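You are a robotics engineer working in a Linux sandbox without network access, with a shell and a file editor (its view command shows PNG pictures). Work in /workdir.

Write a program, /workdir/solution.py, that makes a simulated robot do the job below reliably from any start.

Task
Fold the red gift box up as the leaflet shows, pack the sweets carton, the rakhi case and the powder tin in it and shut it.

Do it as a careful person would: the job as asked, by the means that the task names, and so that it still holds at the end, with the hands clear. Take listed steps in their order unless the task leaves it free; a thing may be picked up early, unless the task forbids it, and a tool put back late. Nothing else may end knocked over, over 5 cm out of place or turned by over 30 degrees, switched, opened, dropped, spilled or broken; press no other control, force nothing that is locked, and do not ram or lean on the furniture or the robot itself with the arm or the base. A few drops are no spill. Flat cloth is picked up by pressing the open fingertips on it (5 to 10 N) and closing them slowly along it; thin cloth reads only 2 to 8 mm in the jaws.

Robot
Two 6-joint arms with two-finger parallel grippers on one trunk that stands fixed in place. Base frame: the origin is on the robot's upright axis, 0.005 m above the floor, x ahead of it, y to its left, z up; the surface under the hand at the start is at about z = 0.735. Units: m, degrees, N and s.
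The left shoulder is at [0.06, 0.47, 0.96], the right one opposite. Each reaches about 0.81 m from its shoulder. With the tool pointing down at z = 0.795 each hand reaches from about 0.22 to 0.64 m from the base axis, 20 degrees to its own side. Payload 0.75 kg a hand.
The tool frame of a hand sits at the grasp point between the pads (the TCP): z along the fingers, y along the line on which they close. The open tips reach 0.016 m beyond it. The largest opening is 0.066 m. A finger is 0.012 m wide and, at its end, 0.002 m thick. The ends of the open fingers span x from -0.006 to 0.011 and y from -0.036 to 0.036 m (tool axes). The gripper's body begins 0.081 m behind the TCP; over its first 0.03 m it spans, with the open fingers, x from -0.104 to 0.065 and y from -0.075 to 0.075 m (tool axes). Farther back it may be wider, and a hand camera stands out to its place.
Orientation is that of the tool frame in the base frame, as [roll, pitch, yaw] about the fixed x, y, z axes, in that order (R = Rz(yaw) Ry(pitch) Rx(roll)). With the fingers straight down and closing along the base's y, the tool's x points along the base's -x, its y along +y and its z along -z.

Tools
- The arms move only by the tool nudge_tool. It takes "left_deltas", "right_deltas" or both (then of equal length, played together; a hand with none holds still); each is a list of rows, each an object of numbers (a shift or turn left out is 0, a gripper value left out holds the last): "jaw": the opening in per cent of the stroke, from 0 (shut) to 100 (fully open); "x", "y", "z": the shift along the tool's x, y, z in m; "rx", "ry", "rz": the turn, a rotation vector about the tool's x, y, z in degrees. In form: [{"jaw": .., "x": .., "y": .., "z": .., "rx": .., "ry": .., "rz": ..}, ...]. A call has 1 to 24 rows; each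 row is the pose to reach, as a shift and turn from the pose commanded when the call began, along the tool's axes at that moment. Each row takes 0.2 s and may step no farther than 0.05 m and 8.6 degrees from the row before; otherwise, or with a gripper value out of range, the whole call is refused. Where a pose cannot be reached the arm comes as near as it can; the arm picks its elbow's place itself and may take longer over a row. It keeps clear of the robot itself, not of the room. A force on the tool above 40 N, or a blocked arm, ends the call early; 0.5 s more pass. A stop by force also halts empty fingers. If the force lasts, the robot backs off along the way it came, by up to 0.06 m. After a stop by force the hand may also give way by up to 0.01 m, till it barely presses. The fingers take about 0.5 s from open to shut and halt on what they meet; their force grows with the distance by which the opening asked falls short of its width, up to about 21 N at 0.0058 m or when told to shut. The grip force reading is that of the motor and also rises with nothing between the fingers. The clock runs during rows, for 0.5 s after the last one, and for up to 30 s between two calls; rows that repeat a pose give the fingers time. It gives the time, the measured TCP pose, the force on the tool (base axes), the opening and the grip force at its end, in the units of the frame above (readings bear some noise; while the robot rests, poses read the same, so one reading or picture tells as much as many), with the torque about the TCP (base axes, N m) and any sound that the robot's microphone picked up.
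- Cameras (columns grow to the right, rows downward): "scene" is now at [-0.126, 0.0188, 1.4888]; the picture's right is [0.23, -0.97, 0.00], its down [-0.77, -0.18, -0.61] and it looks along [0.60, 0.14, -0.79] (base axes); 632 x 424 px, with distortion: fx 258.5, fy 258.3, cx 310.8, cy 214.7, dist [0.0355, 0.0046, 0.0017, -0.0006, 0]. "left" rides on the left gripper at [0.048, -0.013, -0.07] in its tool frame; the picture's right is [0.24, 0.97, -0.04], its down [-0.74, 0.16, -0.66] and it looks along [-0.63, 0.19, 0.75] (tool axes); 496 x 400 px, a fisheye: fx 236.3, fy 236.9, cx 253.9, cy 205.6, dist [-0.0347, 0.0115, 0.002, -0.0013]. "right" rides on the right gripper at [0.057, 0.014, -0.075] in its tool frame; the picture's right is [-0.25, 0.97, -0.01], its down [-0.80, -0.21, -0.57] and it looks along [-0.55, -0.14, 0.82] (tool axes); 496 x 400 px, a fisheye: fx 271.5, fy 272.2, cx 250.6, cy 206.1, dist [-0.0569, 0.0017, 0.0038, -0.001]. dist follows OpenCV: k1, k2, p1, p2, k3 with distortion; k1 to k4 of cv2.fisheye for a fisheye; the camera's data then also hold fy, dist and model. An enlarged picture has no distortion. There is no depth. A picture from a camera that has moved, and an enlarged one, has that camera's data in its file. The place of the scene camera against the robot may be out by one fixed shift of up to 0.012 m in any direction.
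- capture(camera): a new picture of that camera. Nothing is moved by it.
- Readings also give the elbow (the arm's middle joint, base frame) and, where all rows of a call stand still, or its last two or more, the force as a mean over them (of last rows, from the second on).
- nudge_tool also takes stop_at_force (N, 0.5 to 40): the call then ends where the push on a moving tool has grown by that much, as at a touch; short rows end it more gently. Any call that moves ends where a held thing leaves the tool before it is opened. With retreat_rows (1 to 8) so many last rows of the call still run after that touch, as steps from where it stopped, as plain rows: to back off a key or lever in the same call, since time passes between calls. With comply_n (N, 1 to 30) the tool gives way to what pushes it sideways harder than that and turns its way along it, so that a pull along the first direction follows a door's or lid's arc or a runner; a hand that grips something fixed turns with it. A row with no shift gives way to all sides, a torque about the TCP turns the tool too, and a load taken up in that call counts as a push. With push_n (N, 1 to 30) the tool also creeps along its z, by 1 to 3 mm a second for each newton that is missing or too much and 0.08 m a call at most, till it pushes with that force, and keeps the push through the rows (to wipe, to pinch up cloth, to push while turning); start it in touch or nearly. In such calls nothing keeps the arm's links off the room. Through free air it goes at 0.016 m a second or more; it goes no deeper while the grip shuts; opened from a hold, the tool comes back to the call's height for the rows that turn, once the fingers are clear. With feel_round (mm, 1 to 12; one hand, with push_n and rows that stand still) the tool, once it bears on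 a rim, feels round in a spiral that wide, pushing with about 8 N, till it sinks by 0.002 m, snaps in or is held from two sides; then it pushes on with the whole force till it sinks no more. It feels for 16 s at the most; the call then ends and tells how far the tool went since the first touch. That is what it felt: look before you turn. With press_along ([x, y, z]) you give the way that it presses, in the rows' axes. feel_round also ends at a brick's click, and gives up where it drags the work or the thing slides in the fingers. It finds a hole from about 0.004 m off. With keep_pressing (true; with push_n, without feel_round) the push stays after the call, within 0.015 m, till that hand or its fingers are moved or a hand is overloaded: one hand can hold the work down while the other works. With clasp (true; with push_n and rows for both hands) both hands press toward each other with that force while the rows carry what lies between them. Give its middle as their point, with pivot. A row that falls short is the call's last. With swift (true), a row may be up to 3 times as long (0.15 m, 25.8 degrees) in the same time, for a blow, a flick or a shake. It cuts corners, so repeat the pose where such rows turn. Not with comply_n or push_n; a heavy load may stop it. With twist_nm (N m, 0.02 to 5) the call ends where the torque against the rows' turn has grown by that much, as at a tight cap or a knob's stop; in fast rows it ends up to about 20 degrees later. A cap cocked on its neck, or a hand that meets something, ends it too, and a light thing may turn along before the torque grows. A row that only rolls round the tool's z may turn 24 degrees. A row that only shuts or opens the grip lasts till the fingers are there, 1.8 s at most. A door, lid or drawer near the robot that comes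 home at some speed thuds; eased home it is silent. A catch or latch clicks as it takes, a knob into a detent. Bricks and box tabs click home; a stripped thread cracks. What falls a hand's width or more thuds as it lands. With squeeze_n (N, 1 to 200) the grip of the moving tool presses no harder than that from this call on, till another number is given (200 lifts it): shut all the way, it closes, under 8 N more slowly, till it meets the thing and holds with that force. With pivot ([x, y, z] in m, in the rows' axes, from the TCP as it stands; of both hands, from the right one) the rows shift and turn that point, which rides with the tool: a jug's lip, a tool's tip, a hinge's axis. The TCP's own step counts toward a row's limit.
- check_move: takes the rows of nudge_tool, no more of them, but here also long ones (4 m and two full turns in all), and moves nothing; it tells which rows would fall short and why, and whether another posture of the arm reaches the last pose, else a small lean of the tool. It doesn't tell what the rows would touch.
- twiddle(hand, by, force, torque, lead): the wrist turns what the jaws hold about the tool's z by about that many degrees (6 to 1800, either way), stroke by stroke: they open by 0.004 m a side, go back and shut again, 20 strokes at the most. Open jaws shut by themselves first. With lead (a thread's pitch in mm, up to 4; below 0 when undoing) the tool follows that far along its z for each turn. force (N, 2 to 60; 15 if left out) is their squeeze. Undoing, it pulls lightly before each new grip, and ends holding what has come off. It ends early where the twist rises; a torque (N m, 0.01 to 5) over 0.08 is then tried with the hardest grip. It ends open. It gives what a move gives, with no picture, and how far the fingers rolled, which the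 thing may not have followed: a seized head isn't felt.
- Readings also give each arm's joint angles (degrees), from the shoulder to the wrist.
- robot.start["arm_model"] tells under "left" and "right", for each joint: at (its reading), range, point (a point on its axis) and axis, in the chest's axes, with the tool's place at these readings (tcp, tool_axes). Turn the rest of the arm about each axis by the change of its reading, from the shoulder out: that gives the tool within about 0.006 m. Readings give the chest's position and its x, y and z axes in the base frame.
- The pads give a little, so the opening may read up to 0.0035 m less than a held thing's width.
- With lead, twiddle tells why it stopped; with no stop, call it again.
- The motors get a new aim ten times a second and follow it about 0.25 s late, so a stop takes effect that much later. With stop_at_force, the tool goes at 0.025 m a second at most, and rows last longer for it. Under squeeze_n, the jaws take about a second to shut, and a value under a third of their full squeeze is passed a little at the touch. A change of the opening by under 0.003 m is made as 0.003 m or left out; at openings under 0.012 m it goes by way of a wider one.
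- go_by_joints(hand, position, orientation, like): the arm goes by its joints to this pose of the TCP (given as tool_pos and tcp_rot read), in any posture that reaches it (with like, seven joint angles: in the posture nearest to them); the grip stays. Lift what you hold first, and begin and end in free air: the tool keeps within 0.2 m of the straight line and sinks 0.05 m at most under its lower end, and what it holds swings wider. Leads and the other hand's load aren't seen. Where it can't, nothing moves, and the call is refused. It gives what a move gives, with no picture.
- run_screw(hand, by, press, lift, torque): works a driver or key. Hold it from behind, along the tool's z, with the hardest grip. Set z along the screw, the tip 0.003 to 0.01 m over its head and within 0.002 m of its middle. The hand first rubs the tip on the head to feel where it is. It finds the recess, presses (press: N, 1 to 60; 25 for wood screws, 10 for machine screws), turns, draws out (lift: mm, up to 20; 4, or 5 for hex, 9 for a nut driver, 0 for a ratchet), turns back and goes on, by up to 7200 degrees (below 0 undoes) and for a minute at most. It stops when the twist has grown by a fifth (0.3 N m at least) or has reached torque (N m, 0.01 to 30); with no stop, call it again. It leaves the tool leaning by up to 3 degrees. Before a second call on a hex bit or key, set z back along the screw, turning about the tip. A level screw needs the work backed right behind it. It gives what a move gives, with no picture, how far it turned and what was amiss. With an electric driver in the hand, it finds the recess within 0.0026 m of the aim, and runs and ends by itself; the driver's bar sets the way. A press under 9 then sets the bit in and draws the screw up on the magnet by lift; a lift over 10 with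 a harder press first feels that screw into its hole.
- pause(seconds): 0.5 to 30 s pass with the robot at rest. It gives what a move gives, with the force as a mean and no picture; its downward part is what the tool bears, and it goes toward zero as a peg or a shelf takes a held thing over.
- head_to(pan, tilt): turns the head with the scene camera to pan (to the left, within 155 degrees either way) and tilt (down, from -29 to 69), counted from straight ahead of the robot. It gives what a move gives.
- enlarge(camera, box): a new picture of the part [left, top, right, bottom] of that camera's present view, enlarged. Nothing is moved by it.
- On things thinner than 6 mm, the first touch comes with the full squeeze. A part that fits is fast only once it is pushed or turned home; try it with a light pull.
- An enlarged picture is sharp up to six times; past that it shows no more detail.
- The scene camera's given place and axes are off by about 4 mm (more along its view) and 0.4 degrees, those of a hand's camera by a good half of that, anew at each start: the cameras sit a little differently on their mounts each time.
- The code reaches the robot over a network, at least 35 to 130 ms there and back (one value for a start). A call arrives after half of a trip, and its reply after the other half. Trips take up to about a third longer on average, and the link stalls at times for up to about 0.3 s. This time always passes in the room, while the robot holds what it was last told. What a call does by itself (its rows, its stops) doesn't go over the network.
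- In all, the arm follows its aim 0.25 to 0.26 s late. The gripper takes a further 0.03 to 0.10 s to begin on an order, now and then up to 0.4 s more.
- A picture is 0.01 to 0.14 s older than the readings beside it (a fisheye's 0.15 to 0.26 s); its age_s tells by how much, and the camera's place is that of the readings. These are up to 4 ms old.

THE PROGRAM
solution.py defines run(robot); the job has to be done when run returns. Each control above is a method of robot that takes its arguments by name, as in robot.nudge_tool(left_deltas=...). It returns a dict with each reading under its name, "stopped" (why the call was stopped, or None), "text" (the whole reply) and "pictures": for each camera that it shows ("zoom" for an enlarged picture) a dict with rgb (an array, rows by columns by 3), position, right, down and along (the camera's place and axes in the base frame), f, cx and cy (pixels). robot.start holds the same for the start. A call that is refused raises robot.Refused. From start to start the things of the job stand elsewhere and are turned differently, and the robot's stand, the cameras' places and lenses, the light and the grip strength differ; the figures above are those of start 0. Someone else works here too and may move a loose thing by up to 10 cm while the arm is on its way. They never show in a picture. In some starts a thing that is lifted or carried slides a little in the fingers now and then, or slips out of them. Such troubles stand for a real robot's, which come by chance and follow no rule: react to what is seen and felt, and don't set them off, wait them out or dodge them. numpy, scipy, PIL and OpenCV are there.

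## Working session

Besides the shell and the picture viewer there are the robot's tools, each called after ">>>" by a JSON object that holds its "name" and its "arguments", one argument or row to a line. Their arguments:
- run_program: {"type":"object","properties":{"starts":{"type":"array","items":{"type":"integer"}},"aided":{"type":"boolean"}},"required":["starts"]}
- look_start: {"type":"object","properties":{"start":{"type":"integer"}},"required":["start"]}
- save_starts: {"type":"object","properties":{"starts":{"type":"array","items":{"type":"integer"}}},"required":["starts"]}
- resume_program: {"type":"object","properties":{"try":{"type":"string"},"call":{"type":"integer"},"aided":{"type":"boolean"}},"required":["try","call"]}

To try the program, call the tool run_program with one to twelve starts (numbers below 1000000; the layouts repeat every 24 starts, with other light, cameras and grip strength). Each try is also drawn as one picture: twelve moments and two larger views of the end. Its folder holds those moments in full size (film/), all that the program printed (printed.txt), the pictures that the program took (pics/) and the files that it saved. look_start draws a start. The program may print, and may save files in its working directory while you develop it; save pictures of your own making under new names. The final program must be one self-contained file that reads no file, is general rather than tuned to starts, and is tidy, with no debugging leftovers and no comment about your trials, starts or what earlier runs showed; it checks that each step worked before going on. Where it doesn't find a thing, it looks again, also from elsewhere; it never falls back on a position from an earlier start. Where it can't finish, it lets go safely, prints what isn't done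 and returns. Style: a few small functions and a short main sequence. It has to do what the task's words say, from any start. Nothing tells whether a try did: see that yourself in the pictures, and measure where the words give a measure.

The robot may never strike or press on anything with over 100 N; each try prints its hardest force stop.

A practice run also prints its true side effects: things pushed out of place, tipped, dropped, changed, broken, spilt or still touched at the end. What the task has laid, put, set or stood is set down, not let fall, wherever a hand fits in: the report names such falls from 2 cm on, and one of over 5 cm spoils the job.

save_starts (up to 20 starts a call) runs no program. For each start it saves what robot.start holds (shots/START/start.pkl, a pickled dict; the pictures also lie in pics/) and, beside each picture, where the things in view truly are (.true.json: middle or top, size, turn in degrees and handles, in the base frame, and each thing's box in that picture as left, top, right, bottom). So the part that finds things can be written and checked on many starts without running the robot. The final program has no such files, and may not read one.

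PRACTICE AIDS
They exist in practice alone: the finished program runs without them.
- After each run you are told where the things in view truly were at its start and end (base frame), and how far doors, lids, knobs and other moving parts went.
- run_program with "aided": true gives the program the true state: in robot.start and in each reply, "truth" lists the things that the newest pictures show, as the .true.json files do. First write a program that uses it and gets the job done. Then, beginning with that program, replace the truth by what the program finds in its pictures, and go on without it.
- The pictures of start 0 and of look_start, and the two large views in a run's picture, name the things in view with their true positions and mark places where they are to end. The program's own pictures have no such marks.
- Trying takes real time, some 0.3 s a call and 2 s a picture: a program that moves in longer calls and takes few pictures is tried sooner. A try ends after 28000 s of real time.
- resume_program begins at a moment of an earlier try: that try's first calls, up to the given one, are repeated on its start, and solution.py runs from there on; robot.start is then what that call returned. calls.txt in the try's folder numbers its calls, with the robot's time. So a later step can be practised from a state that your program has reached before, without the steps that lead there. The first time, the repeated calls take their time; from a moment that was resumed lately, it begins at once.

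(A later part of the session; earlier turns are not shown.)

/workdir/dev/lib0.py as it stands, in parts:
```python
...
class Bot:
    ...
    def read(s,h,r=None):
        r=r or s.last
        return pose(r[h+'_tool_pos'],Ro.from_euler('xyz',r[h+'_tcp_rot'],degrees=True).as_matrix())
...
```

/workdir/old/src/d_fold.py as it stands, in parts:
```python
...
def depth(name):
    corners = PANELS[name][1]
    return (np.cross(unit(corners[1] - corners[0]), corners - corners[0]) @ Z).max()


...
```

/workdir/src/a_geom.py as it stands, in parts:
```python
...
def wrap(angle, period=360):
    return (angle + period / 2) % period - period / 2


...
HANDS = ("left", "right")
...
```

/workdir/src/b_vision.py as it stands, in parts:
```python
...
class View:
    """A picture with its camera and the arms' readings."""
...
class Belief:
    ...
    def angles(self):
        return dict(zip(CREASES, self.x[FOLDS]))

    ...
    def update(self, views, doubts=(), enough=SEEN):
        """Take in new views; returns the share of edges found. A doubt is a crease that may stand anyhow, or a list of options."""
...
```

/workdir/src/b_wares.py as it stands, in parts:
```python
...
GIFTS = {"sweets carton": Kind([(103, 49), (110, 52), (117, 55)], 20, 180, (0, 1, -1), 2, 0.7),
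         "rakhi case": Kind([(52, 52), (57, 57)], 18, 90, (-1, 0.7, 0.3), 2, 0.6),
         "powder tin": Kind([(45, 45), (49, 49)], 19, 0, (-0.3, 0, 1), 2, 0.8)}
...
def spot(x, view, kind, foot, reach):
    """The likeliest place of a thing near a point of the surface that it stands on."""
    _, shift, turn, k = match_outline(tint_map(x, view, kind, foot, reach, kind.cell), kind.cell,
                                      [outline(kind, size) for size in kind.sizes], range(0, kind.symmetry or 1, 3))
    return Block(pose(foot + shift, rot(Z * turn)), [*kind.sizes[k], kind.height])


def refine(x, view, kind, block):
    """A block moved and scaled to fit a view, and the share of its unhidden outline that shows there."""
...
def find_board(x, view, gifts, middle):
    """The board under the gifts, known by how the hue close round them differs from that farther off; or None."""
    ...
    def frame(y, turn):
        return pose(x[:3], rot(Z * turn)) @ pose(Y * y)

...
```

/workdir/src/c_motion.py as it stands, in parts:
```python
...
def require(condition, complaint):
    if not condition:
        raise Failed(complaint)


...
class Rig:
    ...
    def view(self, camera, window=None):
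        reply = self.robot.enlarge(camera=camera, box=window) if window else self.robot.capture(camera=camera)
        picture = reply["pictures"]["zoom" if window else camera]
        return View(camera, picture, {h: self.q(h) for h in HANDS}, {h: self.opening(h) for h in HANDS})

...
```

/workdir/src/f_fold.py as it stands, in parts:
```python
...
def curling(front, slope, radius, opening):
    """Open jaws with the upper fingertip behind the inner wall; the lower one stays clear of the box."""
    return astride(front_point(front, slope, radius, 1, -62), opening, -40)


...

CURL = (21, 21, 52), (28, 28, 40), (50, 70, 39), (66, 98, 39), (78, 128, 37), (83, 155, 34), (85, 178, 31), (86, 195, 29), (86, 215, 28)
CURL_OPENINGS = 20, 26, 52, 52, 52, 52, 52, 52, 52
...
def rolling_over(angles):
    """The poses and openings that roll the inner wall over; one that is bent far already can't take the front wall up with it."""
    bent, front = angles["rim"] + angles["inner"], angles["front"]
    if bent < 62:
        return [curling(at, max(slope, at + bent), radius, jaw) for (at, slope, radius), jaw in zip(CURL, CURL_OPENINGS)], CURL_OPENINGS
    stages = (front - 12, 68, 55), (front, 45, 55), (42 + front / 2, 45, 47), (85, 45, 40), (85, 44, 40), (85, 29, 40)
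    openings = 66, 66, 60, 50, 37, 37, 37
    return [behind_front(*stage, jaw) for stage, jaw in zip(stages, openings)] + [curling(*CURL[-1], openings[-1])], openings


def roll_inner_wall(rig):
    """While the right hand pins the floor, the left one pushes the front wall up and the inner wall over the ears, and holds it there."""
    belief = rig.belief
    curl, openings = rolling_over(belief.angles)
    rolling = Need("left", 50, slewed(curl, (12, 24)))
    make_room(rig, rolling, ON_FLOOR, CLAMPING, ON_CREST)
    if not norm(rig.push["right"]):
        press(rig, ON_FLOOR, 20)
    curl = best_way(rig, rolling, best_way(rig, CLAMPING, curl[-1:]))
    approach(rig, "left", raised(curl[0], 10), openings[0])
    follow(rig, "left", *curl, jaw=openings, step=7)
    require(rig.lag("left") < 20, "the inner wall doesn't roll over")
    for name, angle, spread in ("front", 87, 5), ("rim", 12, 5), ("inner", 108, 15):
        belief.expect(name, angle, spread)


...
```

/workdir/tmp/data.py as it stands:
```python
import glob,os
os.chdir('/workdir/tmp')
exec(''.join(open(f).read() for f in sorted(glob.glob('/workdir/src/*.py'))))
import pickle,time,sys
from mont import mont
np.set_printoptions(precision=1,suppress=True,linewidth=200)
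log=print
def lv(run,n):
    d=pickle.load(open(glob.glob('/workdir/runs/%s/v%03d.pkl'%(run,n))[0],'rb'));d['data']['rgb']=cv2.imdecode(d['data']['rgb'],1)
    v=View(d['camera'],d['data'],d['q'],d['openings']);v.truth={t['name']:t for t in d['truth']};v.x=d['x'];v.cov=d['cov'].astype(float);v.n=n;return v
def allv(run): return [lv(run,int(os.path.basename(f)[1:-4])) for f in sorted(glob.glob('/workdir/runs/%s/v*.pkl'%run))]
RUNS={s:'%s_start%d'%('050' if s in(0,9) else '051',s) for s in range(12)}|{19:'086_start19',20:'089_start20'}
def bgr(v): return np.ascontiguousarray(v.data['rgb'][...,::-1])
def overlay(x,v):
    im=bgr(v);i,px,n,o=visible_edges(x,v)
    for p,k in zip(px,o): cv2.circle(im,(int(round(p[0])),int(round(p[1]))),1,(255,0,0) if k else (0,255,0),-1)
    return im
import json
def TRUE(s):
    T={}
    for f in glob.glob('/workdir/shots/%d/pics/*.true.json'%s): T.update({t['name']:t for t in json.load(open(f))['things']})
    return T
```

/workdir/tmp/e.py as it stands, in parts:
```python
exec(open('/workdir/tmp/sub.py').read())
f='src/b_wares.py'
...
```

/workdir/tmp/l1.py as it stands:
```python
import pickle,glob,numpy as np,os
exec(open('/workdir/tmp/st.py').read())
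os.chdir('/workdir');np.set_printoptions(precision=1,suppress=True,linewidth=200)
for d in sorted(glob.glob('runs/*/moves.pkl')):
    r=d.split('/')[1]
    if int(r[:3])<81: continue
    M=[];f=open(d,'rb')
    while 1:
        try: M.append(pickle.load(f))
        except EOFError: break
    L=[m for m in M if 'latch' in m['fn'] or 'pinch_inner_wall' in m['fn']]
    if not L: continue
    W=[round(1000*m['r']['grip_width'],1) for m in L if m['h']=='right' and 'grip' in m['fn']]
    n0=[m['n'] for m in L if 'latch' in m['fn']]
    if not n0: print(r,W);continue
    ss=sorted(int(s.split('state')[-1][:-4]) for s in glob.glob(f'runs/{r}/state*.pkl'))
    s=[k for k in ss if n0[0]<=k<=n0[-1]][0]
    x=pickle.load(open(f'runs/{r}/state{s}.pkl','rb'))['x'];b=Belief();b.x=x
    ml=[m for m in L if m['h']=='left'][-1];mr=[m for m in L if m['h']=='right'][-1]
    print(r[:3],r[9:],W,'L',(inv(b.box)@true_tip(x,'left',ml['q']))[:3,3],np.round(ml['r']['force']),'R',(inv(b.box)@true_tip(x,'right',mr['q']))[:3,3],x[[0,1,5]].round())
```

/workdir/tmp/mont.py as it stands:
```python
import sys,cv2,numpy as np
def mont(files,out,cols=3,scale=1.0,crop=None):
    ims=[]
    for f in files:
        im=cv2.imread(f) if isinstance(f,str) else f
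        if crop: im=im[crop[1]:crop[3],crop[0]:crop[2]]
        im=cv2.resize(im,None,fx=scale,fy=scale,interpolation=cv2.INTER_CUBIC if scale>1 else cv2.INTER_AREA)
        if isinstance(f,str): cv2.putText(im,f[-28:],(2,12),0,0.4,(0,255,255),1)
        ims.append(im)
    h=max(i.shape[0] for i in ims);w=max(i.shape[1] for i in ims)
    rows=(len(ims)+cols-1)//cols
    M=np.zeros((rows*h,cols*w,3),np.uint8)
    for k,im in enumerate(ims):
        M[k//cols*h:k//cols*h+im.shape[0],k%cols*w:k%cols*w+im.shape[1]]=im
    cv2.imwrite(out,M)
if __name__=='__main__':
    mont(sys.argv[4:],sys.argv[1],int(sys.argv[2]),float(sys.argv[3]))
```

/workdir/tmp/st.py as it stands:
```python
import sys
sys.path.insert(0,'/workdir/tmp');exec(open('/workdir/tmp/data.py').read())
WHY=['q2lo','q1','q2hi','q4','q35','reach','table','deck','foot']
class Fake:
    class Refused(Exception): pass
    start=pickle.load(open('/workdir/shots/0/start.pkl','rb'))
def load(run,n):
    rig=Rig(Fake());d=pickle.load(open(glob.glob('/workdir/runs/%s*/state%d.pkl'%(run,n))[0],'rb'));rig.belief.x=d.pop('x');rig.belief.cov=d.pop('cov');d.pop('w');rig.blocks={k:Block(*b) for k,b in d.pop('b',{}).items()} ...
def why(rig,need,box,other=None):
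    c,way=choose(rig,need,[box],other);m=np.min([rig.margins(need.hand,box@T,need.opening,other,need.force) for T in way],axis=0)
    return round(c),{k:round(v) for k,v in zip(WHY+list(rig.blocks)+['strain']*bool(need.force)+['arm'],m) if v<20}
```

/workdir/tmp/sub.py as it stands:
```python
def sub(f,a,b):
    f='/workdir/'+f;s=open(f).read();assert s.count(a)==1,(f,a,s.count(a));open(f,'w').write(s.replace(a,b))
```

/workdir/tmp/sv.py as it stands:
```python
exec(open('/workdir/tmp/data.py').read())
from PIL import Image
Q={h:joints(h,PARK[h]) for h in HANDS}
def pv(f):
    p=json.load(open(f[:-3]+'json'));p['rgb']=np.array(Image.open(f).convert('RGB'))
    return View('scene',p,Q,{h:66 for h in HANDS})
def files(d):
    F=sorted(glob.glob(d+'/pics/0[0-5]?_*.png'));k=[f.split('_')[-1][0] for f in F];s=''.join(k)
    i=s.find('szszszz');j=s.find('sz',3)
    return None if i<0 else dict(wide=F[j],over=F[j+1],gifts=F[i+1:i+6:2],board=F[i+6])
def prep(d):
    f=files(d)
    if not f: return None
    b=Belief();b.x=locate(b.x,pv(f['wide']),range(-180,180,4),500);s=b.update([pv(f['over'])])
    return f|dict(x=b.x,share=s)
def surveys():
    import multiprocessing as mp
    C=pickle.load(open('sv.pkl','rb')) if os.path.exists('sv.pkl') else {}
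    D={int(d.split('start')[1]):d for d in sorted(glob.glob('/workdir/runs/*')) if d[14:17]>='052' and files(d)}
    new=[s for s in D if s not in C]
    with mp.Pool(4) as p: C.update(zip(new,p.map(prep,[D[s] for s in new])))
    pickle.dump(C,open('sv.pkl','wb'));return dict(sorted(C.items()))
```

```bash
cd /workdir && python3 - <<'E'
exec(open('/workdir/tmp/sub.py').read())
sub('src/f_fold.py','(85, 178, 31), (86, 195, 29), (86, 215, 28)','(82, 178, 31), (82, 195, 29), (83, 215, 28)')
sub('src/f_fold.py','''    """The poses and openings that roll the inner wall over; one that is bent far already can't take the front wall up with it."""
    bent, front = angles["rim"] + angles["inner"], angles["front"]
    if bent < 62:
        return [curling(at, max(slope, at + bent), radius, jaw) for (at, slope, radius), jaw in zip(CURL, CURL_OPENINGS)], CURL_OPENINGS
''','''    """The poses and openings that roll the inner wall over.

    To take the front wall up with it, one that is bent already is pushed nearer its crease; past that, the lower finger has to help."""
    bent, front = angles["rim"] + angles["inner"], angles["front"]
    if bent < 80:
        return [curling(up, max(slope, bent + max(up, 1.6 * up - 30)), radius if bent < 35 else min(radius, 30), jaw)
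                for (up, slope, radius), jaw in zip(CURL, CURL_OPENINGS)], CURL_OPENINGS
''')
sub('src/f_fold.py','[curling(*CURL[-1], openings[-1])]','[curling(85, 215, 28, 37)]')
sub('src/f_fold.py','require(rig.lag("left") < 20,','require(rig.lag("left") < 28,')
E
./rs - 4 3; tmp/cs 121_start726 330 460; tmp/cs 121_start726 640 966
```

```text
5.2 P 2.0 1.2 0.8 2.7 [336]Z C 1.9 1.0 0.8 1.0 1.0 1.6 5.2 P 2.0 1.2 0.8 1.1 1.2 4.1 HOME [353]Z 3.9 [355]Z C 3.6 3.7 [359]Z C 3.1 [362]Z C 2.1 1.0 0.8 0.8 1.0 1.4 5.2 P 2.0 1.2 0.7 2.7 [376]Z C 1.9 0.9 1.0 0.8 0.8 1.4 5.2 P 2.2 1.2 0.8 2.6 [390]Z C 1.9 0.9 1.0 0.8 1.4 5.2 P 2.0 1.2 0.8 2.6 [403]Z C 1.8 1.0 0.8 0.8 1.0 1.7 5.2 P 1.6 1.2 0.8 2.6 [417]Z C 1.9 1.0 1.0 1.0 0.8 1.7 4.3 1.6 1.3 1.1 1.6 1.2 4.0 HOME HOME 4.2 [435]Z C 1.9 1.0 1.0 0.8 0.7 1.4 5.7 P 2.0 1.2 0.8 2.7 [449]Z C 2.1 0.9 1.0 1.1 1.6 5.3 P 2.0 1.2 0.8
1.8 1.4 [642]Z C 4.6 1.2 [646]Z C 1.6 2.8 3.6 2.2 P 2.8 2.3 1.4 [656]Z C 6.0 0.8 8.7 [661]Z C 1.9 1.9 2.6 1.8 1.4 [668]Z C 5.4 1.0 5.4 [673]Z C 1.4 1.0 0.8 1.9 1.4 1.4 1.5 [682]Z C 1.8 4.0 1.5 1.5 1.2 1.8 1.0 5.4 4.8 P 4.8 2.2 1.4 [697]Z C 4.5 3.8 [701]Z C 1.9 2.7 3.6 2.4 P 2.8 1.4 1.4 [711]Z C 6.1 [714]Z C 1.9 2.7 5.1 2.9 P 2.8 2.3 1.4 [724]Z C 5.7 [727]Z C 1.8 3.0 5.0 0.8 P 2.8 1.8 1.4 [737]Z C 6.1 1.6 [741]Z [742]Z [743]Z [744]Z 4.2 5.8 C 1.3 0.8 1.0 0.7 C 1.7 1.9 3.9 1.0 1.0 0.7 1.2 1.2 1.6 1.8 4.6 1.2 [765]Z [766]Z [767]Z [768]Z 6.7 C 1.3 1.0 0.8 1.0 C 1.7 1.8 5.0 0.9 0.8 0.9 1.6 1.2 2.2 1.8 4.2 1.6 [788]Z [789]Z [790]Z [791]Z 6.6 C 1.2 1.0 1.0 0.8 C 1.7 2.0 3.7 1.0 1.0 0.8 1.1 1.3 2.0 1.8 5.2 [810]Z [811]Z [812]Z [813]Z 6.4 C 1.3 0.8 1.0 0.7 C 2.3 1.2 4.8 HOME [825]Z [826]Z [827]Z [828]Z [829]Z C [831]Z 6.7 1.2 C 1.2 0.8 1.0 1.0 C 1.7 2.2 4.2 1.0 1.6 1.3 2.0 1.8 4.8 [849]Z [850]Z [851]Z [852]Z 7.0 0.8 1.0 0.8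 5.2 1.0 [859]Z 4.7 [861]Z [862]Z C [864]Z [865]Z [866]Z 6.6 C 1.4 0.8 1.0 0.9 C 1.8 1.8 5.0 2.6 1.1 0.8 1.2 1.2 1.6 1.7 4.7 1.2 [886]Z [887]Z [888]Z [889]Z 4.7 2.2 C 1.4 C 1.5 1.8 3.8 0.9 1.6 1.2 1.8 1.8 3.4 [904]Z [905]Z [906]Z [907]Z 4.9 2.8 C 1.3 C 1.4 1.8 4.9 3.6 1.7 1.2 2.2 1.8 5.2 [922]Z [923]Z [924]Z [925]Z 6.7 [927]Z C 1.6 2.0 1.8 1.8 1.4 [934]Z C 5.7 [937]Z C 6.3 3.7 [941]Z C 1.2 0.8 1.0 1.6 0.9 5.4 5.6 5.4 2.0 2.8 1.8 1.8 2.5 1.6 4.0 3.0 [959]Z C [961]Z C 2.3 1.2 3.4 HOME
```

>>> {"name": "run_program", "arguments": {
  "starts": [727,29,729],
  "aided": true
}}

```text
start 727: the program ran to its end; ended at 626 s after 362 calls; force stops 0; side effects: none; picture: runs/123_start727/film.png
truly, at the start (base frame, m): red gift box middle [0.375, -0.298, 0.74], turned -165.0 degrees; sweets carton middle [0.41, 0.031, 0.757], turned -66.0 degrees; red gift box inside top [0.375, -0.299, 0.741], turned -165.0 degrees; rakhi case middle [0.503, -0.005, 0.757], turned 169.0 degrees; powder tin middle [0.579, -0.024, 0.758], turned 164.0 degrees; red gift box back wall middle [0.401, -0.395, 0.74], turned to -0.0 degrees (shut 90.0, open 0.0); red gift box lid middle [0.427, -0.489, 0.74], turned to 0.0 degrees (shut 90.0, open 0.0); red gift box right back ear middle [0.288, -0.425, 0.74], turned to 0.0 degrees (shut 90.0, open 0.0); red gift box right lid wing middle [0.324, -0.52, 0.74], turned to 0.0 degrees (shut 90.0, open 0.0); red gift box left back ear middle [0.514, -0.364, 0.74], turned to 0.0 degrees (shut 90.0, open 0.0); red gift box left lid wing middle [0.532, -0.464, 0.74], turned to 0.0 degrees (shut 90.0, open 0.0); red gift box lid flap middle [0.451, -0.578, 0.74], turned to 0.0 degrees (shut 90.0, open 0.0); red gift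 box right side middle [0.262, -0.329, 0.74], turned to 0.0 degrees (shut 90.0, open 0.0); red gift box left side middle [0.488, -0.267, 0.74], turned to -0.0 degrees (shut 90.0, open 0.0); small project board middle [0.498, 0.011, 0.743], turned 78.0 degrees; gift box leaflet middle [0.711, -0.398, 0.872], turned -95.0 degrees
truly, at the end (base frame, m): red gift box middle [0.396, -0.24, 0.74], turned 169.0 degrees; sweets carton middle [0.41, 0.031, 0.757], turned -66.0 degrees; red gift box inside top [0.396, -0.241, 0.741], turned 169.0 degrees; rakhi case middle [0.503, -0.005, 0.757], turned 169.0 degrees; powder tin middle [0.579, -0.024, 0.758], turned 164.0 degrees; red gift box lid flap middle [0.343, -0.525, 0.74], turned to 0.0 degrees (shut 90.0, open 0.0); red gift box right lid wing middle [0.253, -0.418, 0.74], turned to 0.3 degrees (shut 90.0, open 0.0); red gift box lid middle [0.36, -0.434, 0.74], turned to 0.0 degrees (shut 90.0, open 0.0); red gift box right back ear middle [0.288, -0.321, 0.766], turned to -0.9 degrees (shut 90.0, open 0.0); red gift box left lid wing middle [0.465, -0.458, 0.741], turned to 1.2 degrees (shut 90.0, open 0.0); red gift box back wall middle [0.378, -0.339, 0.74], turned to -0.0 degrees (shut 90.0, open 0.0); red gift box left back ear middle [0.468, -0.355, 0.766], turned to -0.7 degrees (shut 90.0, open 0.0)
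truly, parts that move: red gift box back wall turns from 90 (shut) to 0 (open) degrees: -0 at the start, -2.5 to 2.2 on the way, -0 at the end; red gift box lid turns from 90 (shut) to 0 (open) degrees: 0 at the start, 0 to 0.2 on the way, 0 at the end; red gift box right back ear turns from 90 (shut) to 0 (open) degrees: 0 at the start, -10.1 to 0 on the way, -0.9 at the end; red gift box right lid wing turns from 90 (shut) to 0 (open) degrees: 0 at the start, 0 to 0.3 on the way, 0.3 at the end; red gift box left back ear turns from 90 (shut) to 0 (open) degrees: 0 at the start, -8 to 0.2 on the way, -0.7 at the end; red gift box left lid wing turns from 90 (shut) to 0 (open) degrees: 0 at the start, 0 to 1.4 on the way, 1.2 at the end; red gift box lid flap turns from 90 (shut) to 0 (open) degrees: 0 at the start, 0 to 0 on the way, 0 at the end; red gift box right side turns from 90 (shut) to 0 (open) degrees: 0 at the start, 0 to 142.6 on the way, 89.2 at the end

start 29: the program ran to its end; ended at 615 s after 336 calls; force stops 0; side effects: none; picture: runs/123_start29/film.png
truly, at the start (base frame, m): red gift box middle [0.456, -0.101, 0.742], turned -160.0 degrees; sweets carton middle [0.316, 0.284, 0.759], turned 86.0 degrees; red gift box inside top [0.457, -0.102, 0.743], turned -160.0 degrees; rakhi case middle [0.424, 0.261, 0.758], turned 84.0 degrees; powder tin middle [0.492, 0.231, 0.759], turned 166.0 degrees; red gift box right front ear middle [0.312, -0.046, 0.742], turned to -0.0 degrees (shut 90.0, open 0.0); small project board middle [0.418, 0.271, 0.745], turned 81.0 degrees; red gift box right side middle [0.346, -0.141, 0.742], turned to -0.0 degrees (shut 90.0, open 0.0); red gift box wall top middle [0.412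, 0.02, 0.742], turned to -0.0 degrees (shut 90.0, open 0.0); red gift box front wall middle [0.421, -0.006, 0.742], turned to -0.0 degrees (shut 90.0, open 0.0); red gift box inner wall middle [0.402, 0.046, 0.742], turned to -0.0 degrees (shut 90.0, open 0.0); red gift box right back ear middle [0.381, -0.235, 0.742], turned to 0.0 degrees (shut 90.0, open 0.0); red gift box back wall middle [0.491, -0.195, 0.742], turned to -0.0 degrees (shut 90.0, open 0.0); red gift box left front ear middle [0.531, 0.035, 0.742], turned to -0.0 degrees (shut 90.0, open 0.0); red gift box left side middle [0.566, -0.061, 0.742], turned to -0.0 degrees (shut 90.0, open 0.0); red gift box right lid wing middle [0.425, -0.327, 0.742], turned to 0.0 degrees (shut 90.0, open 0.0)
truly, at the end (base frame, m): red gift box middle [0.452, -0.189, 0.742], turned -155.0 degrees; sweets carton middle [0.316, 0.284, 0.759], turned 86.0 degrees; red gift box inside top [0.452, -0.19, 0.743], turned -155.0 degrees; rakhi case middle [0.424, 0.261, 0.758], turned 84.0 degrees; powder tin middle [0.492, 0.231, 0.759], turned 166.0 degrees; red gift box right lid wing middle [0.44, -0.417, 0.742], turned to 0.4 degrees (shut 90.0, open 0.0); red gift box right back ear middle [0.411, -0.319, 0.768], turned to -1.2 degrees (shut 90.0, open 0.0); small project board middle [0.418, 0.271, 0.745], turned 81.0 degrees
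truly, parts that move: red gift box right front ear turns from 90 (shut) to 0 (open) degrees: -0 at the start, -2 to 141.9 on the way, 89.6 at the end; red gift box right side turns from 90 (shut) to 0 (open) degrees: -0 at the start, -0 to 138.3 on the way, 89.4 at the end; red gift box wall top turns from 90 (shut) to 0 (open) degrees: -0 at the start, -4.4 to 91.6 on the way, 90.1 at the end; red gift box front wall turns from 90 (shut) to 0 (open) degrees: -0 at the start, -1.7 to 90.9 on the way, 89.5 at the end; red gift box inner wall turns from 90 (shut) to 0 (open) degrees: -0 at the start, -0 to 125 on the way, 89.1 at the end; red gift box right back ear turns from 90 (shut) to 0 (open) degrees: 0 at the start, -2 to 0 on the way, -1.2 at the end; red gift box back wall turns from 90 (shut) to 0 (open) degrees: -0 at the start, -2.4 to 3 on the way, -0 at the end; red gift box left front ear turns from 90 (shut) to 0 (open) degrees: -0 at the start, -7.1 to 142.4 on the way, 89.6 at the end

start 729: the program ran to its end; ended at 151 s after 100 calls; force stops 0; side effects: none; picture: runs/123_start729/film.png
truly, at the start (base frame, m): red gift box middle [0.404, -0.358, 0.746], turned 167.0 degrees; sweets carton middle [0.528, 0.078, 0.764], turned 127.0 degrees; red gift box inside top [0.404, -0.359, 0.747], turned 167.0 degrees; rakhi case middle [0.475, 0.009, 0.763], turned -14.0 degrees; powder tin middle [0.44, -0.053, 0.764], turned -19.0 degrees; red gift box right side middle [0.289, -0.332, 0.746], turned to -0.0 degrees (shut 90.0, open 0.0); red gift box back wall middle [0.382, -0.456, 0.746], turned to -0.0 degrees (shut 90.0, open 0.0); red gift box right back ear middle [0.268, -0.43, 0.746], turned to 0.0 degrees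 (shut 90.0, open 0.0); red gift box front wall middle [0.426, -0.259, 0.746], turned to -0.0 degrees (shut 90.0, open 0.0); red gift box right front ear middle [0.312, -0.233, 0.746], turned to -0.0 degrees (shut 90.0, open 0.0); red gift box wall top middle [0.432, -0.232, 0.746], turned to -0.0 degrees (shut 90.0, open 0.0); red gift box inner wall middle [0.438, -0.204, 0.746], turned to -0.0 degrees (shut 90.0, open 0.0); red gift box left side middle [0.518, -0.383, 0.746], turned to -0.0 degrees (shut 90.0, open 0.0); red gift box left back ear middle [0.496, -0.481, 0.746], turned to 0.0 degrees (shut 90.0, open 0.0); red gift box lid middle [0.361, -0.551, 0.746], turned to 0.0 degrees (shut 90.0, open 0.0); red gift box right lid wing middle [0.255, -0.531, 0.746], turned to 0.0 degrees (shut 90.0, open 0.0)
truly, at the end (base frame, m): red gift box middle [0.404, -0.358, 0.746], turned 167.0 degrees; sweets carton middle [0.528, 0.078, 0.764], turned 127.0 degrees; red gift box inside top [0.404, -0.359, 0.747], turned 167.0 degrees; rakhi case middle [0.475, 0.009, 0.763], turned -14.0 degrees; powder tin middle [0.44, -0.053, 0.764], turned -19.0 degrees; red gift box right lid wing middle [0.255, -0.531, 0.746], turned to 0.0 degrees (shut 90.0, open 0.0); red gift box lid flap middle [0.341, -0.641, 0.746], turned to 0.0 degrees (shut 90.0, open 0.0); red gift box lid middle [0.361, -0.551, 0.746], turned to 0.0 degrees (shut 90.0, open 0.0); red gift box right back ear middle [0.268, -0.43, 0.746], turned to 0.0 degrees (shut 90.0, open 0.0); red gift box back wall middle [0.382, -0.456, 0.746], turned to -0.0 degrees (shut 90.0, open 0.0); red gift box left lid wing middle [0.465, -0.578, 0.746], turned to 0.0 degrees (shut 90.0, open 0.0); red gift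 box left back ear middle [0.496, -0.481, 0.746], turned to 0.0 degrees (shut 90.0, open 0.0); red gift box right side middle [0.289, -0.332, 0.746], turned to -0.0 degrees (shut 90.0, open 0.0); red gift box left side middle [0.518, -0.383, 0.746], turned to -0.0 degrees (shut 90.0, open 0.0)
truly, parts that move: red gift box right side turns from 90 (shut) to 0 (open) degrees: -0 at the start, -0 to -0 on the way, -0 at the end; red gift box back wall turns from 90 (shut) to 0 (open) degrees: -0 at the start, -0 to -0 on the way, -0 at the end; red gift box right back ear turns from 90 (shut) to 0 (open) degrees: 0 at the start, 0 to 0 on the way, 0 at the end; red gift box front wall turns from 90 (shut) to 0 (open) degrees: -0 at the start, -0 to -0 on the way, -0 at the end; red gift box right front ear turns from 90 (shut) to 0 (open) degrees: -0 at the start, -0 to -0 on the way, -0 at the end; red gift box wall top turns from 90 (shut) to 0 (open) degrees: -0 at the start, -0 to -0 on the way, -0 at the end; red gift box inner wall turns from 90 (shut) to 0 (open) degrees: -0 at the start, -0 to -0 on the way, -0 at the end; red gift box left side turns from 90 (shut) to 0 (open) degrees: -0 at the start, -0 to -0 on the way, -0 at the end
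```

```bash
cd /workdir && python3 tmp/l2.py | grep ^123; python3 tmp/l1.py | grep ^123; grep MISHAP runs/123_*/log.txt | cut -c1-200
```

```text
123 29 35.0 0.6 16.9 -> 89.5 10.7 98.4 89.5 89.5 83.3 83.3 L [-2.2 -7.3 14.4] [  5. -15.   2.] x+1 az-66 R [0.9 1.5 3.3] 7
123 727 35.6 0.8 7.2 -> 87.3 14.6 94.4 89.2 89.2 84.0 84.0 L [ 3.6 -4.3 11.3] [ 2. -3.  8.] x-1 az-78 R [-1.6 -0.8  1.3] 5
123 29 [15.5, 20.4, 5.3, 5.3, 7.1] L [-60.5  61.1  52.1] [ 2. -5. 27.] R [65.5 70.9 12.3] [ 456. -188.   28.]
123 727 [11.2, 15.4, 5.2, 5.2, 7.2] L [-62.6  61.8  51.4] [ 1.  0. 26.] R [63.9 72.1 14.6] [ 394. -247.   -8.]
runs/123_start729/log.txt:MISHAP the board under the gifts isn't in sight ['survey', 'require']
runs/123_start729/log.txt:MISHAP the board under the gifts isn't in sight ['survey', 'require']
runs/123_start729/log.txt:MISHAP the board under the gifts isn't in sight ['survey', 'require']
```

```bash
cd /workdir; sed -n '/^def find_board/,/^def find_leaflet/p' src/b_wares.py; sed -n '/^def survey/,$p' src/d_survey.py; cat tmp/b5.py | head -40; ls runs/123_start729/pics | grep png | sed -n '1,32p' | tr '\n' ' '
```

```text
def find_board(x, view, gifts, middle):
    """The board under the gifts, known by how the hue close round them differs from that farther off; or None."""
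    points = map_points(middle, 240, BOARD.cell)
    rgb, gap = colours_at(x, view, points), np.min([gift.distance(points, 2) for gift in gifts], axis=0)
    hue, shown = unit(rgb), unhidden(x, view, points.reshape(-1, 3)).reshape(gap.shape) & (gap > 8)
    near, far = (np.median(hue[shown & (redness(rgb) < view.red) & ring], axis=0) for ring in (abs(gap - 16) < 6, abs(gap - 82) < 18))
    likeness = np.where(shown, 30 * np.clip((hue - far) @ unit(near - far) / norm(near - far), 0.1, 0.9), np.nan)
    score, shift, turn, k = match_outline(likeness, BOARD.cell, [outline(BOARD, size) for size in BOARD.sizes], range(0, 180, 2))
    frame = pose(middle + shift - Z * BOARD.height, rot(Z * turn))
    return Block(frame, [*BOARD.sizes[k], BOARD.height]) if score > BOARD.enough else None


def find_leaflet(x, view):
def survey(rig):
    """Find the box, calibrate the right arm on it, and find the other things; between them all there is table."""
    find_blank(rig)
    calibrate(rig, "right")
    x = rig.belief.x
    for name in GIFTS:
        require(find_gift(rig, name), f"the {name} isn't in sight")
    gifts = [rig.blocks[name] for name in GIFTS]
    middle = np.mean([gift.frame[:3, 3] for gift in gifts], axis=0)
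    board = find_board(x, rig.close_up(middle, 64), gifts, middle)
    require(board, "the board under the gifts isn't in sight")
    rig.blocks |= {"board": board, "leaflet": find_leaflet(x, rig.wide) or rig.blocks["leaflet"]}
    points = np.r_[edges_in_space(x)[0], board.footprint(), rig.blocks["leaflet"].footprint()]
    rig.table = cv2.convexHull(np.float32(points[:, :2]))

exec(open('/workdir/tmp/sv.py').read())
import multiprocessing as mp,types
cv2.setNumThreads(1)
L={}
for s in list(range(12))+list(range(1000,1100)): L.setdefault(s%24,{}).update(TRUE(s))
_m=match_outline;M=[]
def match_outline(*a):
    M.append(_m(*a));return M[-1]
SV=surveys()
def foot(l): return apply(l.frame,(-60,0,0))
def job1(s):
    f=SV[s];w=pv(f['wide']);l=find_leaflet(f['x'],w);return s,M[-1][0],foot(l)-f['x'][:3]
def job(s):
    T=L[s%24];st=pickle.load(open('/workdir/shots/%d/start.pkl'%s,'rb'));rig=Rig(types.SimpleNamespace(start=st))
    v=View('scene',st['pictures']['scene'],{h:rig.q(h) for h in HANDS},{h:66 for h in HANDS});x=rig.belief.x;t=T['red gift box'];x[:3]=1000*np.array(t['centre']);x[5]=wrap(t['yaw']+180)
    G=[Block(pose([*1000*np.array(T[n]['centre'][:2]),x[2]+9],rot(Z*T[n]['yaw'])),1000*np.array(T[n]['size'])) for n in GIFTS]
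    b=find_board(x,v,G,np.mean([g.frame[:3,3] for g in G],0));q=M[-1][0]
    t=T['small project board'];B=Block(pose(1000*np.array(t['centre']),rot(Z*t['yaw'])),1000*np.array(t['size']))
    l=find_leaflet(x,v);ql=M[-1][0];y=locate(Belief().x,v,range(-180,180,4),500)
    return s,q,b and norm((b.footprint()[:,None]-B.footprint())[...,:2],axis=2).min(1).max(),ql,l and norm(foot(l)-x[:3]-REF[s%24]),norm((y-x)[[0,1,5]])
with mp.Pool(2) as p: R=p.map(job1,SV)
REF={s:f for s,_,f in R}
print('leaflet',*['%d:%.2f/%.0f'%(s,q,norm(f-REF[s%24])) for s,q,f in R])
with mp.Pool(2) as p: R=p.map(job,range(1000,1100))
pickle.dump(R,open('b5.pkl','wb'))
print('board',[(r[0],round(r[1],2),r[2] and round(r[2])) for r in R if r[2] is None or r[2]>28 or r[1]<.3])
print('leaf',[(r[0],round(r[3],2),r[4] and round(r[4])) for r in R if r[4] is None or r[4]>40])
print('box',[(r[0],round(r[5])) for r in R if r[5]>30])
000_left.png 000_right.png 000_scene.png 004_scene.png 005_zoom.png 006_zoom.png 008_right.png 011_right.png 013_right.png 016_right.png 018_right.png 022_right.png 025_right.png 029_right.png 031_zoom.png 032_scene.png 033_zoom.png 034_scene.png 035_zoom.png 036_scene.png 037_zoom.png 038_zoom.png 043_scene.png 044_zoom.png 045_zoom.png 047_right.png 050_right.png 052_right.png 055_right.png 057_right.png 061_right.png 064_right.png 
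```

```bash
cd /workdir && cat tmp/sv.py; sed -n '/^def match_outline/,/^def /p' src/b_wares.py; grep -n "^BOARD\|^Ware\|^Kind\|namedtuple" src/b_wares.py; cat > tmp/b8.py <<'E'
exec(open('/workdir/tmp/st.py').read())
_m=match_outline;M=[]
def match_outline(*a):
    M.append((a[0],_m(*a)));return M[-1][1]
ss=sorted(int(s.split('state')[-1][:-4]) for s in glob.glob('/workdir/runs/123_start729/state*.pkl'));print(ss)
rig=load('123_start729',ss[0]);v=lv('123_start729',ss[0]);G=[rig.blocks[n] for n in GIFTS];print([g.frame[:3,3] for g in G])
b=find_board(rig.belief.x,v,G,np.mean([g.frame[:3,3] for g in G],0));print(M[-1][1])
mont([bgr(v),cv2.resize(np.dstack([np.nan_to_num(M[-1][0]*8,nan=128).astype('u1')]*3),(421,421))],'/workdir/tmp/m.png',2)
E
python3 tmp/b8.py
```

```text
exec(open('/workdir/tmp/data.py').read())
from PIL import Image
Q={h:joints(h,PARK[h]) for h in HANDS}
def pv(f):
    p=json.load(open(f[:-3]+'json'));p['rgb']=np.array(Image.open(f).convert('RGB'))
    return View('scene',p,Q,{h:66 for h in HANDS})
def files(d):
    F=sorted(glob.glob(d+'/pics/0[0-5]?_*.png'));k=[f.split('_')[-1][0] for f in F];s=''.join(k)
    i=s.find('szszszz');j=s.find('sz',3)
    return None if i<0 else dict(wide=F[j],over=F[j+1],gifts=F[i+1:i+6:2],board=F[i+6])
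def prep(d):
    f=files(d)
    if not f: return None
    b=Belief();b.x=locate(b.x,pv(f['wide']),range(-180,180,4),500);s=b.update([pv(f['over'])])
    return f|dict(x=b.x,share=s)
def surveys():
    import multiprocessing as mp
    C=pickle.load(open('sv.pkl','rb')) if os.path.exists('sv.pkl') else {}
    D={int(d.split('start')[1]):d for d in sorted(glob.glob('/workdir/runs/*')) if d[14:17]>='052' and files(d)}
    new=[s for s in D if s not in C]
    with mp.Pool(4) as p: C.update(zip(new,p.map(prep,[D[s] for s in new])))
    pickle.dump(C,open('sv.pkl','wb'));return dict(sorted(C.items()))
def match_outline(tint, cell, shapes, turns):
    """Where on a map one of some outlines best follows its steps: score, shift from the middle, turn and number of the outline."""
    slope = np.nan_to_num(np.dstack(np.gradient(cv2.GaussianBlur(tint.astype(np.float32), (3, 3), 0))))
    slope /= norm(slope, axis=2, keepdims=True) + 5
    half = int(max(norm(points, axis=1).max() for points, _ in shapes) / cell) + 1
    matches = []
    for (k, (points, normals)), turn in product(enumerate(shapes), turns):
        template, R = np.zeros((2 * half + 1, 2 * half + 1, 2), np.float32), rot(Z * turn)[:2]
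        np.add.at(template, tuple(np.round(R @ points.T / cell + half).astype(int)), normals @ R.T / len(points))
        _, score, _, (j, i) = cv2.minMaxLoc(cv2.matchTemplate(slope, template, cv2.TM_CCORR))
        matches.append((score, [(i + half - len(tint) // 2) * cell, (j + half - len(tint) // 2) * cell, 0], turn, k))
    return max(matches)


def spot(x, view, kind, foot, reach):
3:Kind = namedtuple("Kind", "sizes height symmetry tint cell enough")
7:BOARD = Kind(list(product((266, 280, 294), (141, 151, 161))), 9, 180, None, 3, 0.25)
[33, 66, 99]
[array([524.4,  82.5, 752.8]), array([ 805.9, -181.4,  752.8]), array([439.1, -48.9, 752.8])]
(0.18358004093170166, [-69, -18, 0], 156, 8)
```

```bash
cd /workdir; sed -n '1,/^def match_outline/p' src/b_wares.py; sed -n '/^def spot/,/^def find_board/p' src/b_wares.py; sed -n '/^def find_gift/,/^def survey/p' src/d_survey.py; sed -n '/^def find_again/,/^def /p' src/g_pack.py; P=runs/123_start729/pics; python3 tmp/mont.py tmp/m.png 2 1 $P/032_scene.png $P/033_zoom.png $P/035_zoom.png $P/037_zoom.png
```

```text
# A kind of thing is known by the outline of its top, inside which a weighted sum of red, green and blue is the higher.
Kind = namedtuple("Kind", "sizes height symmetry tint cell enough")
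GIFTS = {"sweets carton": Kind([(103, 49), (110, 52), (117, 55)], 20, 180, (0, 1, -1), 2, 0.7),
         "rakhi case": Kind([(52, 52), (57, 57)], 18, 90, (-1, 0.7, 0.3), 2, 0.6),
         "powder tin": Kind([(45, 45), (49, 49)], 19, 0, (-0.3, 0, 1), 2, 0.8)}
BOARD = Kind(list(product((266, 280, 294), (141, 151, 161))), 9, 180, None, 3, 0.25)
TIN_LABEL = 0.82
LEAFLET, LEAFLET_LEAN = np.array([120, 424, 400]), 30


def map_points(centre, reach, cell):
    steps = np.arange(-(reach // cell), reach // cell + 1) * cell
    return centre + grid(steps, steps)


def tint_map(x, view, kind, foot, reach, cell):
    """A map of the measure by which a kind of top stands out, blank where the box hides it; a glossy top may also glare white."""
    points = map_points(foot + Z * kind.height, reach + int(norm(kind.sizes[-1]) / 2), cell)
    rgb, eye = colours_at(x, view, points), camera_pose(x, view)[:3, 3]
    depth, _ = cast(panel_frames(pose(4 * Z) @ box_pose(x), dict(zip(CREASES, x[FOLDS]))), eye, (points - eye).reshape(-1, 3))
    return np.where(depth.reshape(points.shape[:2]) < 1, np.nan, rgb @ kind.tint + 2 * np.maximum(rgb.min(-1) - 215, 0))


def outline(kind, size):
    """Points round a top, or round the pale label on a round one, and their inward normals."""
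    if not kind.symmetry:
        out = np.array([rot(Z * angle)[0] for angle in range(0, 360, 6)])
        return out * size[0] / 2 * TIN_LABEL, -out
    corners = np.array([(1, 1, 0), (-1, 1, 0), (-1, -1, 0), (1, -1, 0), (1, 1, 0)]) * [*size[:2], 0] / 2
    rows = np.array([(a + unit(b - a) * t, np.cross(Z, unit(b - a)))
                     for a, b in zip(corners, corners[1:]) for t in np.arange(2, norm(b - a) - 1, 2)])
    return rows[:, 0], rows[:, 1]


def match_outline(tint, cell, shapes, turns):
def spot(x, view, kind, foot, reach):
    """The likeliest place of a thing near a point of the surface that it stands on."""
    _, shift, turn, k = match_outline(tint_map(x, view, kind, foot, reach, kind.cell), kind.cell,
                                      [outline(kind, size) for size in kind.sizes], range(0, kind.symmetry or 1, 3))
    return Block(pose(foot + shift, rot(Z * turn)), [*kind.sizes[k], kind.height])


def refine(x, view, kind, block):
    """A block moved and scaled to fit a view, and the share of its unhidden outline that shows there."""
    points, normals = outline(kind, block.size)
    tint = tint_map(x, view, kind, block.frame[:3, 3], 15, 1)

    def changed(change):
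        scale = 1 + change[3] / block.size[0]
        return Block(block.frame @ pose([*change[:2], 0], rot(Z * change[2] * bool(kind.symmetry))), block.size * [scale, scale, 1])

    def either_side(change, gap):
        new = changed(change)
        rings = points * new.size / block.size + Z * kind.height + np.multiply.outer([gap, -gap], normals)
        cells = apply(new.frame, rings) - block.frame[:3, 3] + len(tint) // 2
        return map_coordinates(tint, np.moveaxis(cells, -1, 0)[:2], order=1, cval=np.nan)

    def misfit(change, gaps):
        steps = [np.nan_to_num(np.subtract(*either_side(change, gap))) for gap in gaps]
        return -sum((step / (abs(step) + 20)).mean() for step in steps) + (change[3] / 30) ** 2

    change = np.zeros(4)
    for gaps in (4, 2), (2, 0.7):
        change = minimize(misfit, change, (gaps,), "Nelder-Mead",
                          options={"initial_simplex": change + gaps[1] * np.eye(5, 4), "xatol": 0.05, "fatol": 1e-3}).x
    inside, outside = either_side(change, 1.5)
    return changed(change), (inside > np.maximum(outside + 10, -15)).mean() / max(np.isfinite(inside + outside).mean(), 0.7)


def find_board(x, view, gifts, middle):
def find_gift(rig, name):
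    """Whether the head finds a gift: where it was, else where it seems to be, else anywhere on the table."""
    def places():
        for hand in HANDS:
            rig.park(hand)
            if name in rig.blocks:
                yield rig.blocks[name].frame[:3, 3]
        middle = np.array([450, 0, rig.belief.x[2] + BOARD.height])
        yield spot(rig.belief.x, rig.view("scene"), GIFTS[name], middle, 450).frame[:3, 3]
        for point in middle + grid((-100, 120), (120, -120, 360, -360)).reshape(-1, 3):
            yield spot(rig.belief.x, rig.close_up(point, 60), GIFTS[name], point, 130).frame[:3, 3]

    return any(sight(rig, name, rig.close_up(point, 36), point, 40) for point in places())


def survey(rig):
def find_again(rig, name):
    """Find a gift from the head or, where something hides it, from a hand that passes from its last place to the box."""
    if find_gift(rig, name):
        return
    for roll, point in product((0, 80), np.linspace(rig.blocks[name].frame[:3, 3], rig.belief.x[:3], 3)):
        hand = nearer_hand(point)
        rig.park(OTHER[hand])
        rig.travel(hand, lookout(rig, hand, apply(inv(rig.belief.box), point + 130 * Z), 0, 0, roll), jaw=66, rest=2)
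        if sight(rig, name, rig.view(hand), point, 90):
            return
    raise Failed(f"the {name} isn't in sight")


def draw_nearer(rig, name):
```

View /workdir/tmp/m.png

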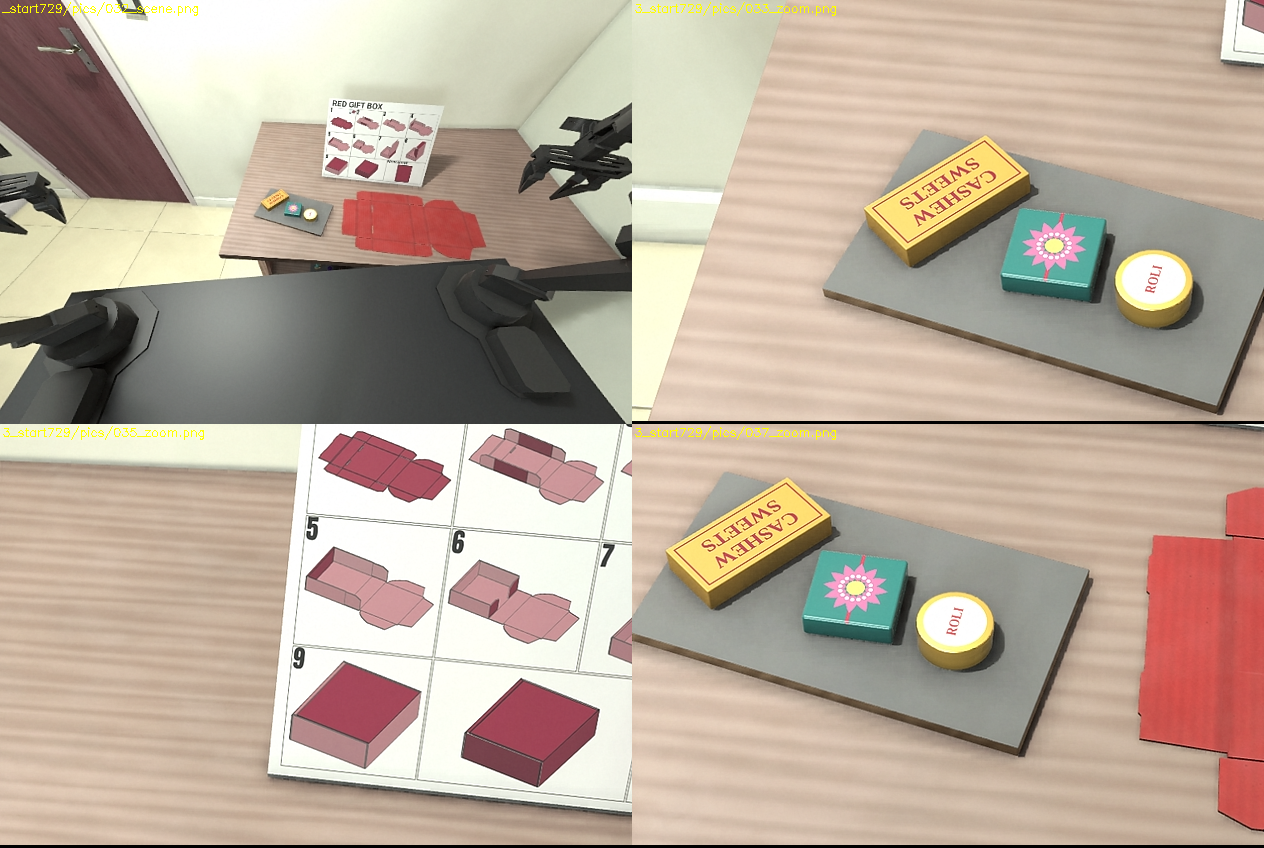

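```bash
cd /workdir && sed -n '/^def sight/,/^def find_gift/p' src/d_survey.py; sed -n '/^def find_blank/,/^def /p' src/d_survey.py
```

```text
def sight(rig, name, view, point, reach, slack=0):
    """Search a view for a gift around a point and note its place; returns whether enough of it, less some slack, shows there."""
    block = spot(rig.belief.x, view, GIFTS[name], point, reach)
    foot = ground(rig, block.frame[:3, 3], name) if "board" in rig.blocks else point
    if abs(foot[2] - point[2]) > 2:
        block = spot(rig.belief.x, view, GIFTS[name], foot, 30)
    block, share = refine(rig.belief.x, view, GIFTS[name], block)
    if found := share > GIFTS[name].enough - slack:
        rig.blocks[name] = block
    return found


def find_gift(rig, name):
def find_blank(rig):
    """Park the arms and find the flat blank and the leaflet from the head."""
    for hand in HANDS:
        rig.home(hand)
    for pan in (-5, -30, 20):
        rig.reply, rig.belief = rig.robot.head_to(pan=pan, tilt=54), Belief()
        rig.wide = rig.view("scene")
        rig.belief.x = locate(rig.belief.x, rig.wide, range(-180, 180, 4), 500)
        if rig.belief.update([rig.overview()]) > SEEN and (leaflet := find_leaflet(rig.belief.x, rig.wide)):
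            rig.blocks = {"leaflet": leaflet, "wall": find_wall(rig.belief.x, rig.wide)}
            return
    raise Failed("the flat box and its leaflet aren't in sight")


def lookout(rig, hand, point, turn, lean, roll):
```

```bash
cd /workdir && sed -n '/^class Block/,/^def /p' src/a_geom.py | head -30; cat > tmp/b9.py <<'E'
exec(open('/workdir/tmp/sv.py').read())
import multiprocessing as mp,types
cv2.setNumThreads(1)
L={}
for s in list(range(12))+list(range(1000,1100)): L.setdefault(s%24,{}).update(TRUE(s))
SV=surveys()
def job(s):
    T=L[s%24];out=[]
    if s in SV: v=pv(SV[s]['wide']);x=SV[s]['x']
    else:
        st=pickle.load(open('/workdir/shots/%d/start.pkl'%s,'rb'));rig=Rig(types.SimpleNamespace(start=st))
        v=View('scene',st['pictures']['scene'],{h:rig.q(h) for h in HANDS},{h:66 for h in HANDS});x=rig.belief.x;t=T['red gift box'];x[:3]=1000*np.array(t['centre']);x[5]=wrap(t['yaw']+180)
    for i,(n,k) in enumerate(GIFTS.items()):
        c=1000*np.array(T[n]['centre']);b=spot(x,v,k,np.array([450,0,x[2]+9]),450);p=b.frame[:3,3]
        if norm((p-c)[:2])>45:
            sh=refine(x,v,k,b)[1]
            if s in SV or sh>k.enough: out.append('%d%s%s%.2f'%(s,n[0],p[:2].round(),sh))
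        if s in SV:
            z=pv(SV[s]['gifts'][0 if s==729 else i]);sh=refine(x,z,k,spot(x,z,k,np.r_[c[:2],x[2]+9],40))[1]
            if sh<k.enough+.12: out.append('LOW %d%s%.2f'%(s,n[0],sh))
    return out
with mp.Pool(4) as p: print(len(SV),*sum(p.map(job,sorted(set(SV)|set(range(1000,1100)))),[]))
E
python3 tmp/b9.py; python3 - <<'E'
exec(open('/workdir/tmp/sub.py').read())
sub('src/b_wares.py','''blank where the box hides it; a glossy top may also glare white."""''','''blank where the box hides it; under a hand it may glare white."""''')
sub('src/b_wares.py','''    return np.where(depth.reshape(points.shape[:2]) < 1, np.nan, rgb @ kind.tint + 2 * np.maximum(rgb.min(-1) - 215, 0))''','''    glare = 2 * np.maximum(rgb.min(-1) - 215, 0) * (view.camera in HANDS)
    return np.where(depth.reshape(points.shape[:2]) < 1, np.nan, rgb @ kind.tint + glare)''')
E
echo; python3 tmp/b9.py
```

```text
class Block:
    """A cuboid that stands on its frame's origin."""

    def __init__(self, frame, size):
        self.frame, self.size = frame, np.array(size, float)

    def footprint(self):
        return apply(self.frame, list(product((-0.5, 0.5), (-0.5, 0.5), [0])) * self.size)

    def distance(self, points, axes=3):
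        """Signed distance from points; with two axes, that from its footprint."""
        gaps = (abs((points - self.frame[:3, 3]) @ self.frame[:3, :3] - Z * self.size / 2) - self.size / 2)[..., :axes]
        return norm(np.maximum(gaps, 0), axis=-1) + np.minimum(gaps.max(-1), 0)

    def clearance(self, points):
        """How far some points keep from it, or how far they would shove it aside."""
        over = apply(inv(self.frame), points)[:, 2] > self.size[2] + 5
        return np.where(over, self.distance(points), self.distance(points, 2)).min()


# ---------------------------------------------------------------- the arms

HANDS = ("left", "right")
OTHER = {"left": "right", "right": "left"}
SHOULDER = {"left": np.array([60.0, 470, 960]), "right": np.array([60.0, -470, 960])}
UPPER_ARM, FOREARM, ELBOW_BEND = 305.9, 300.0, 11.23
WRIST_TO_TIP, TCP_TO_TIP = np.array([2.6, 0, 215.7]), np.array([2.6, 0, 16.0])


def nearer_hand(point):
Still running in the background as job /tmp/bash_jobs.1000/af269e40e6c3 (pid 22262).
```

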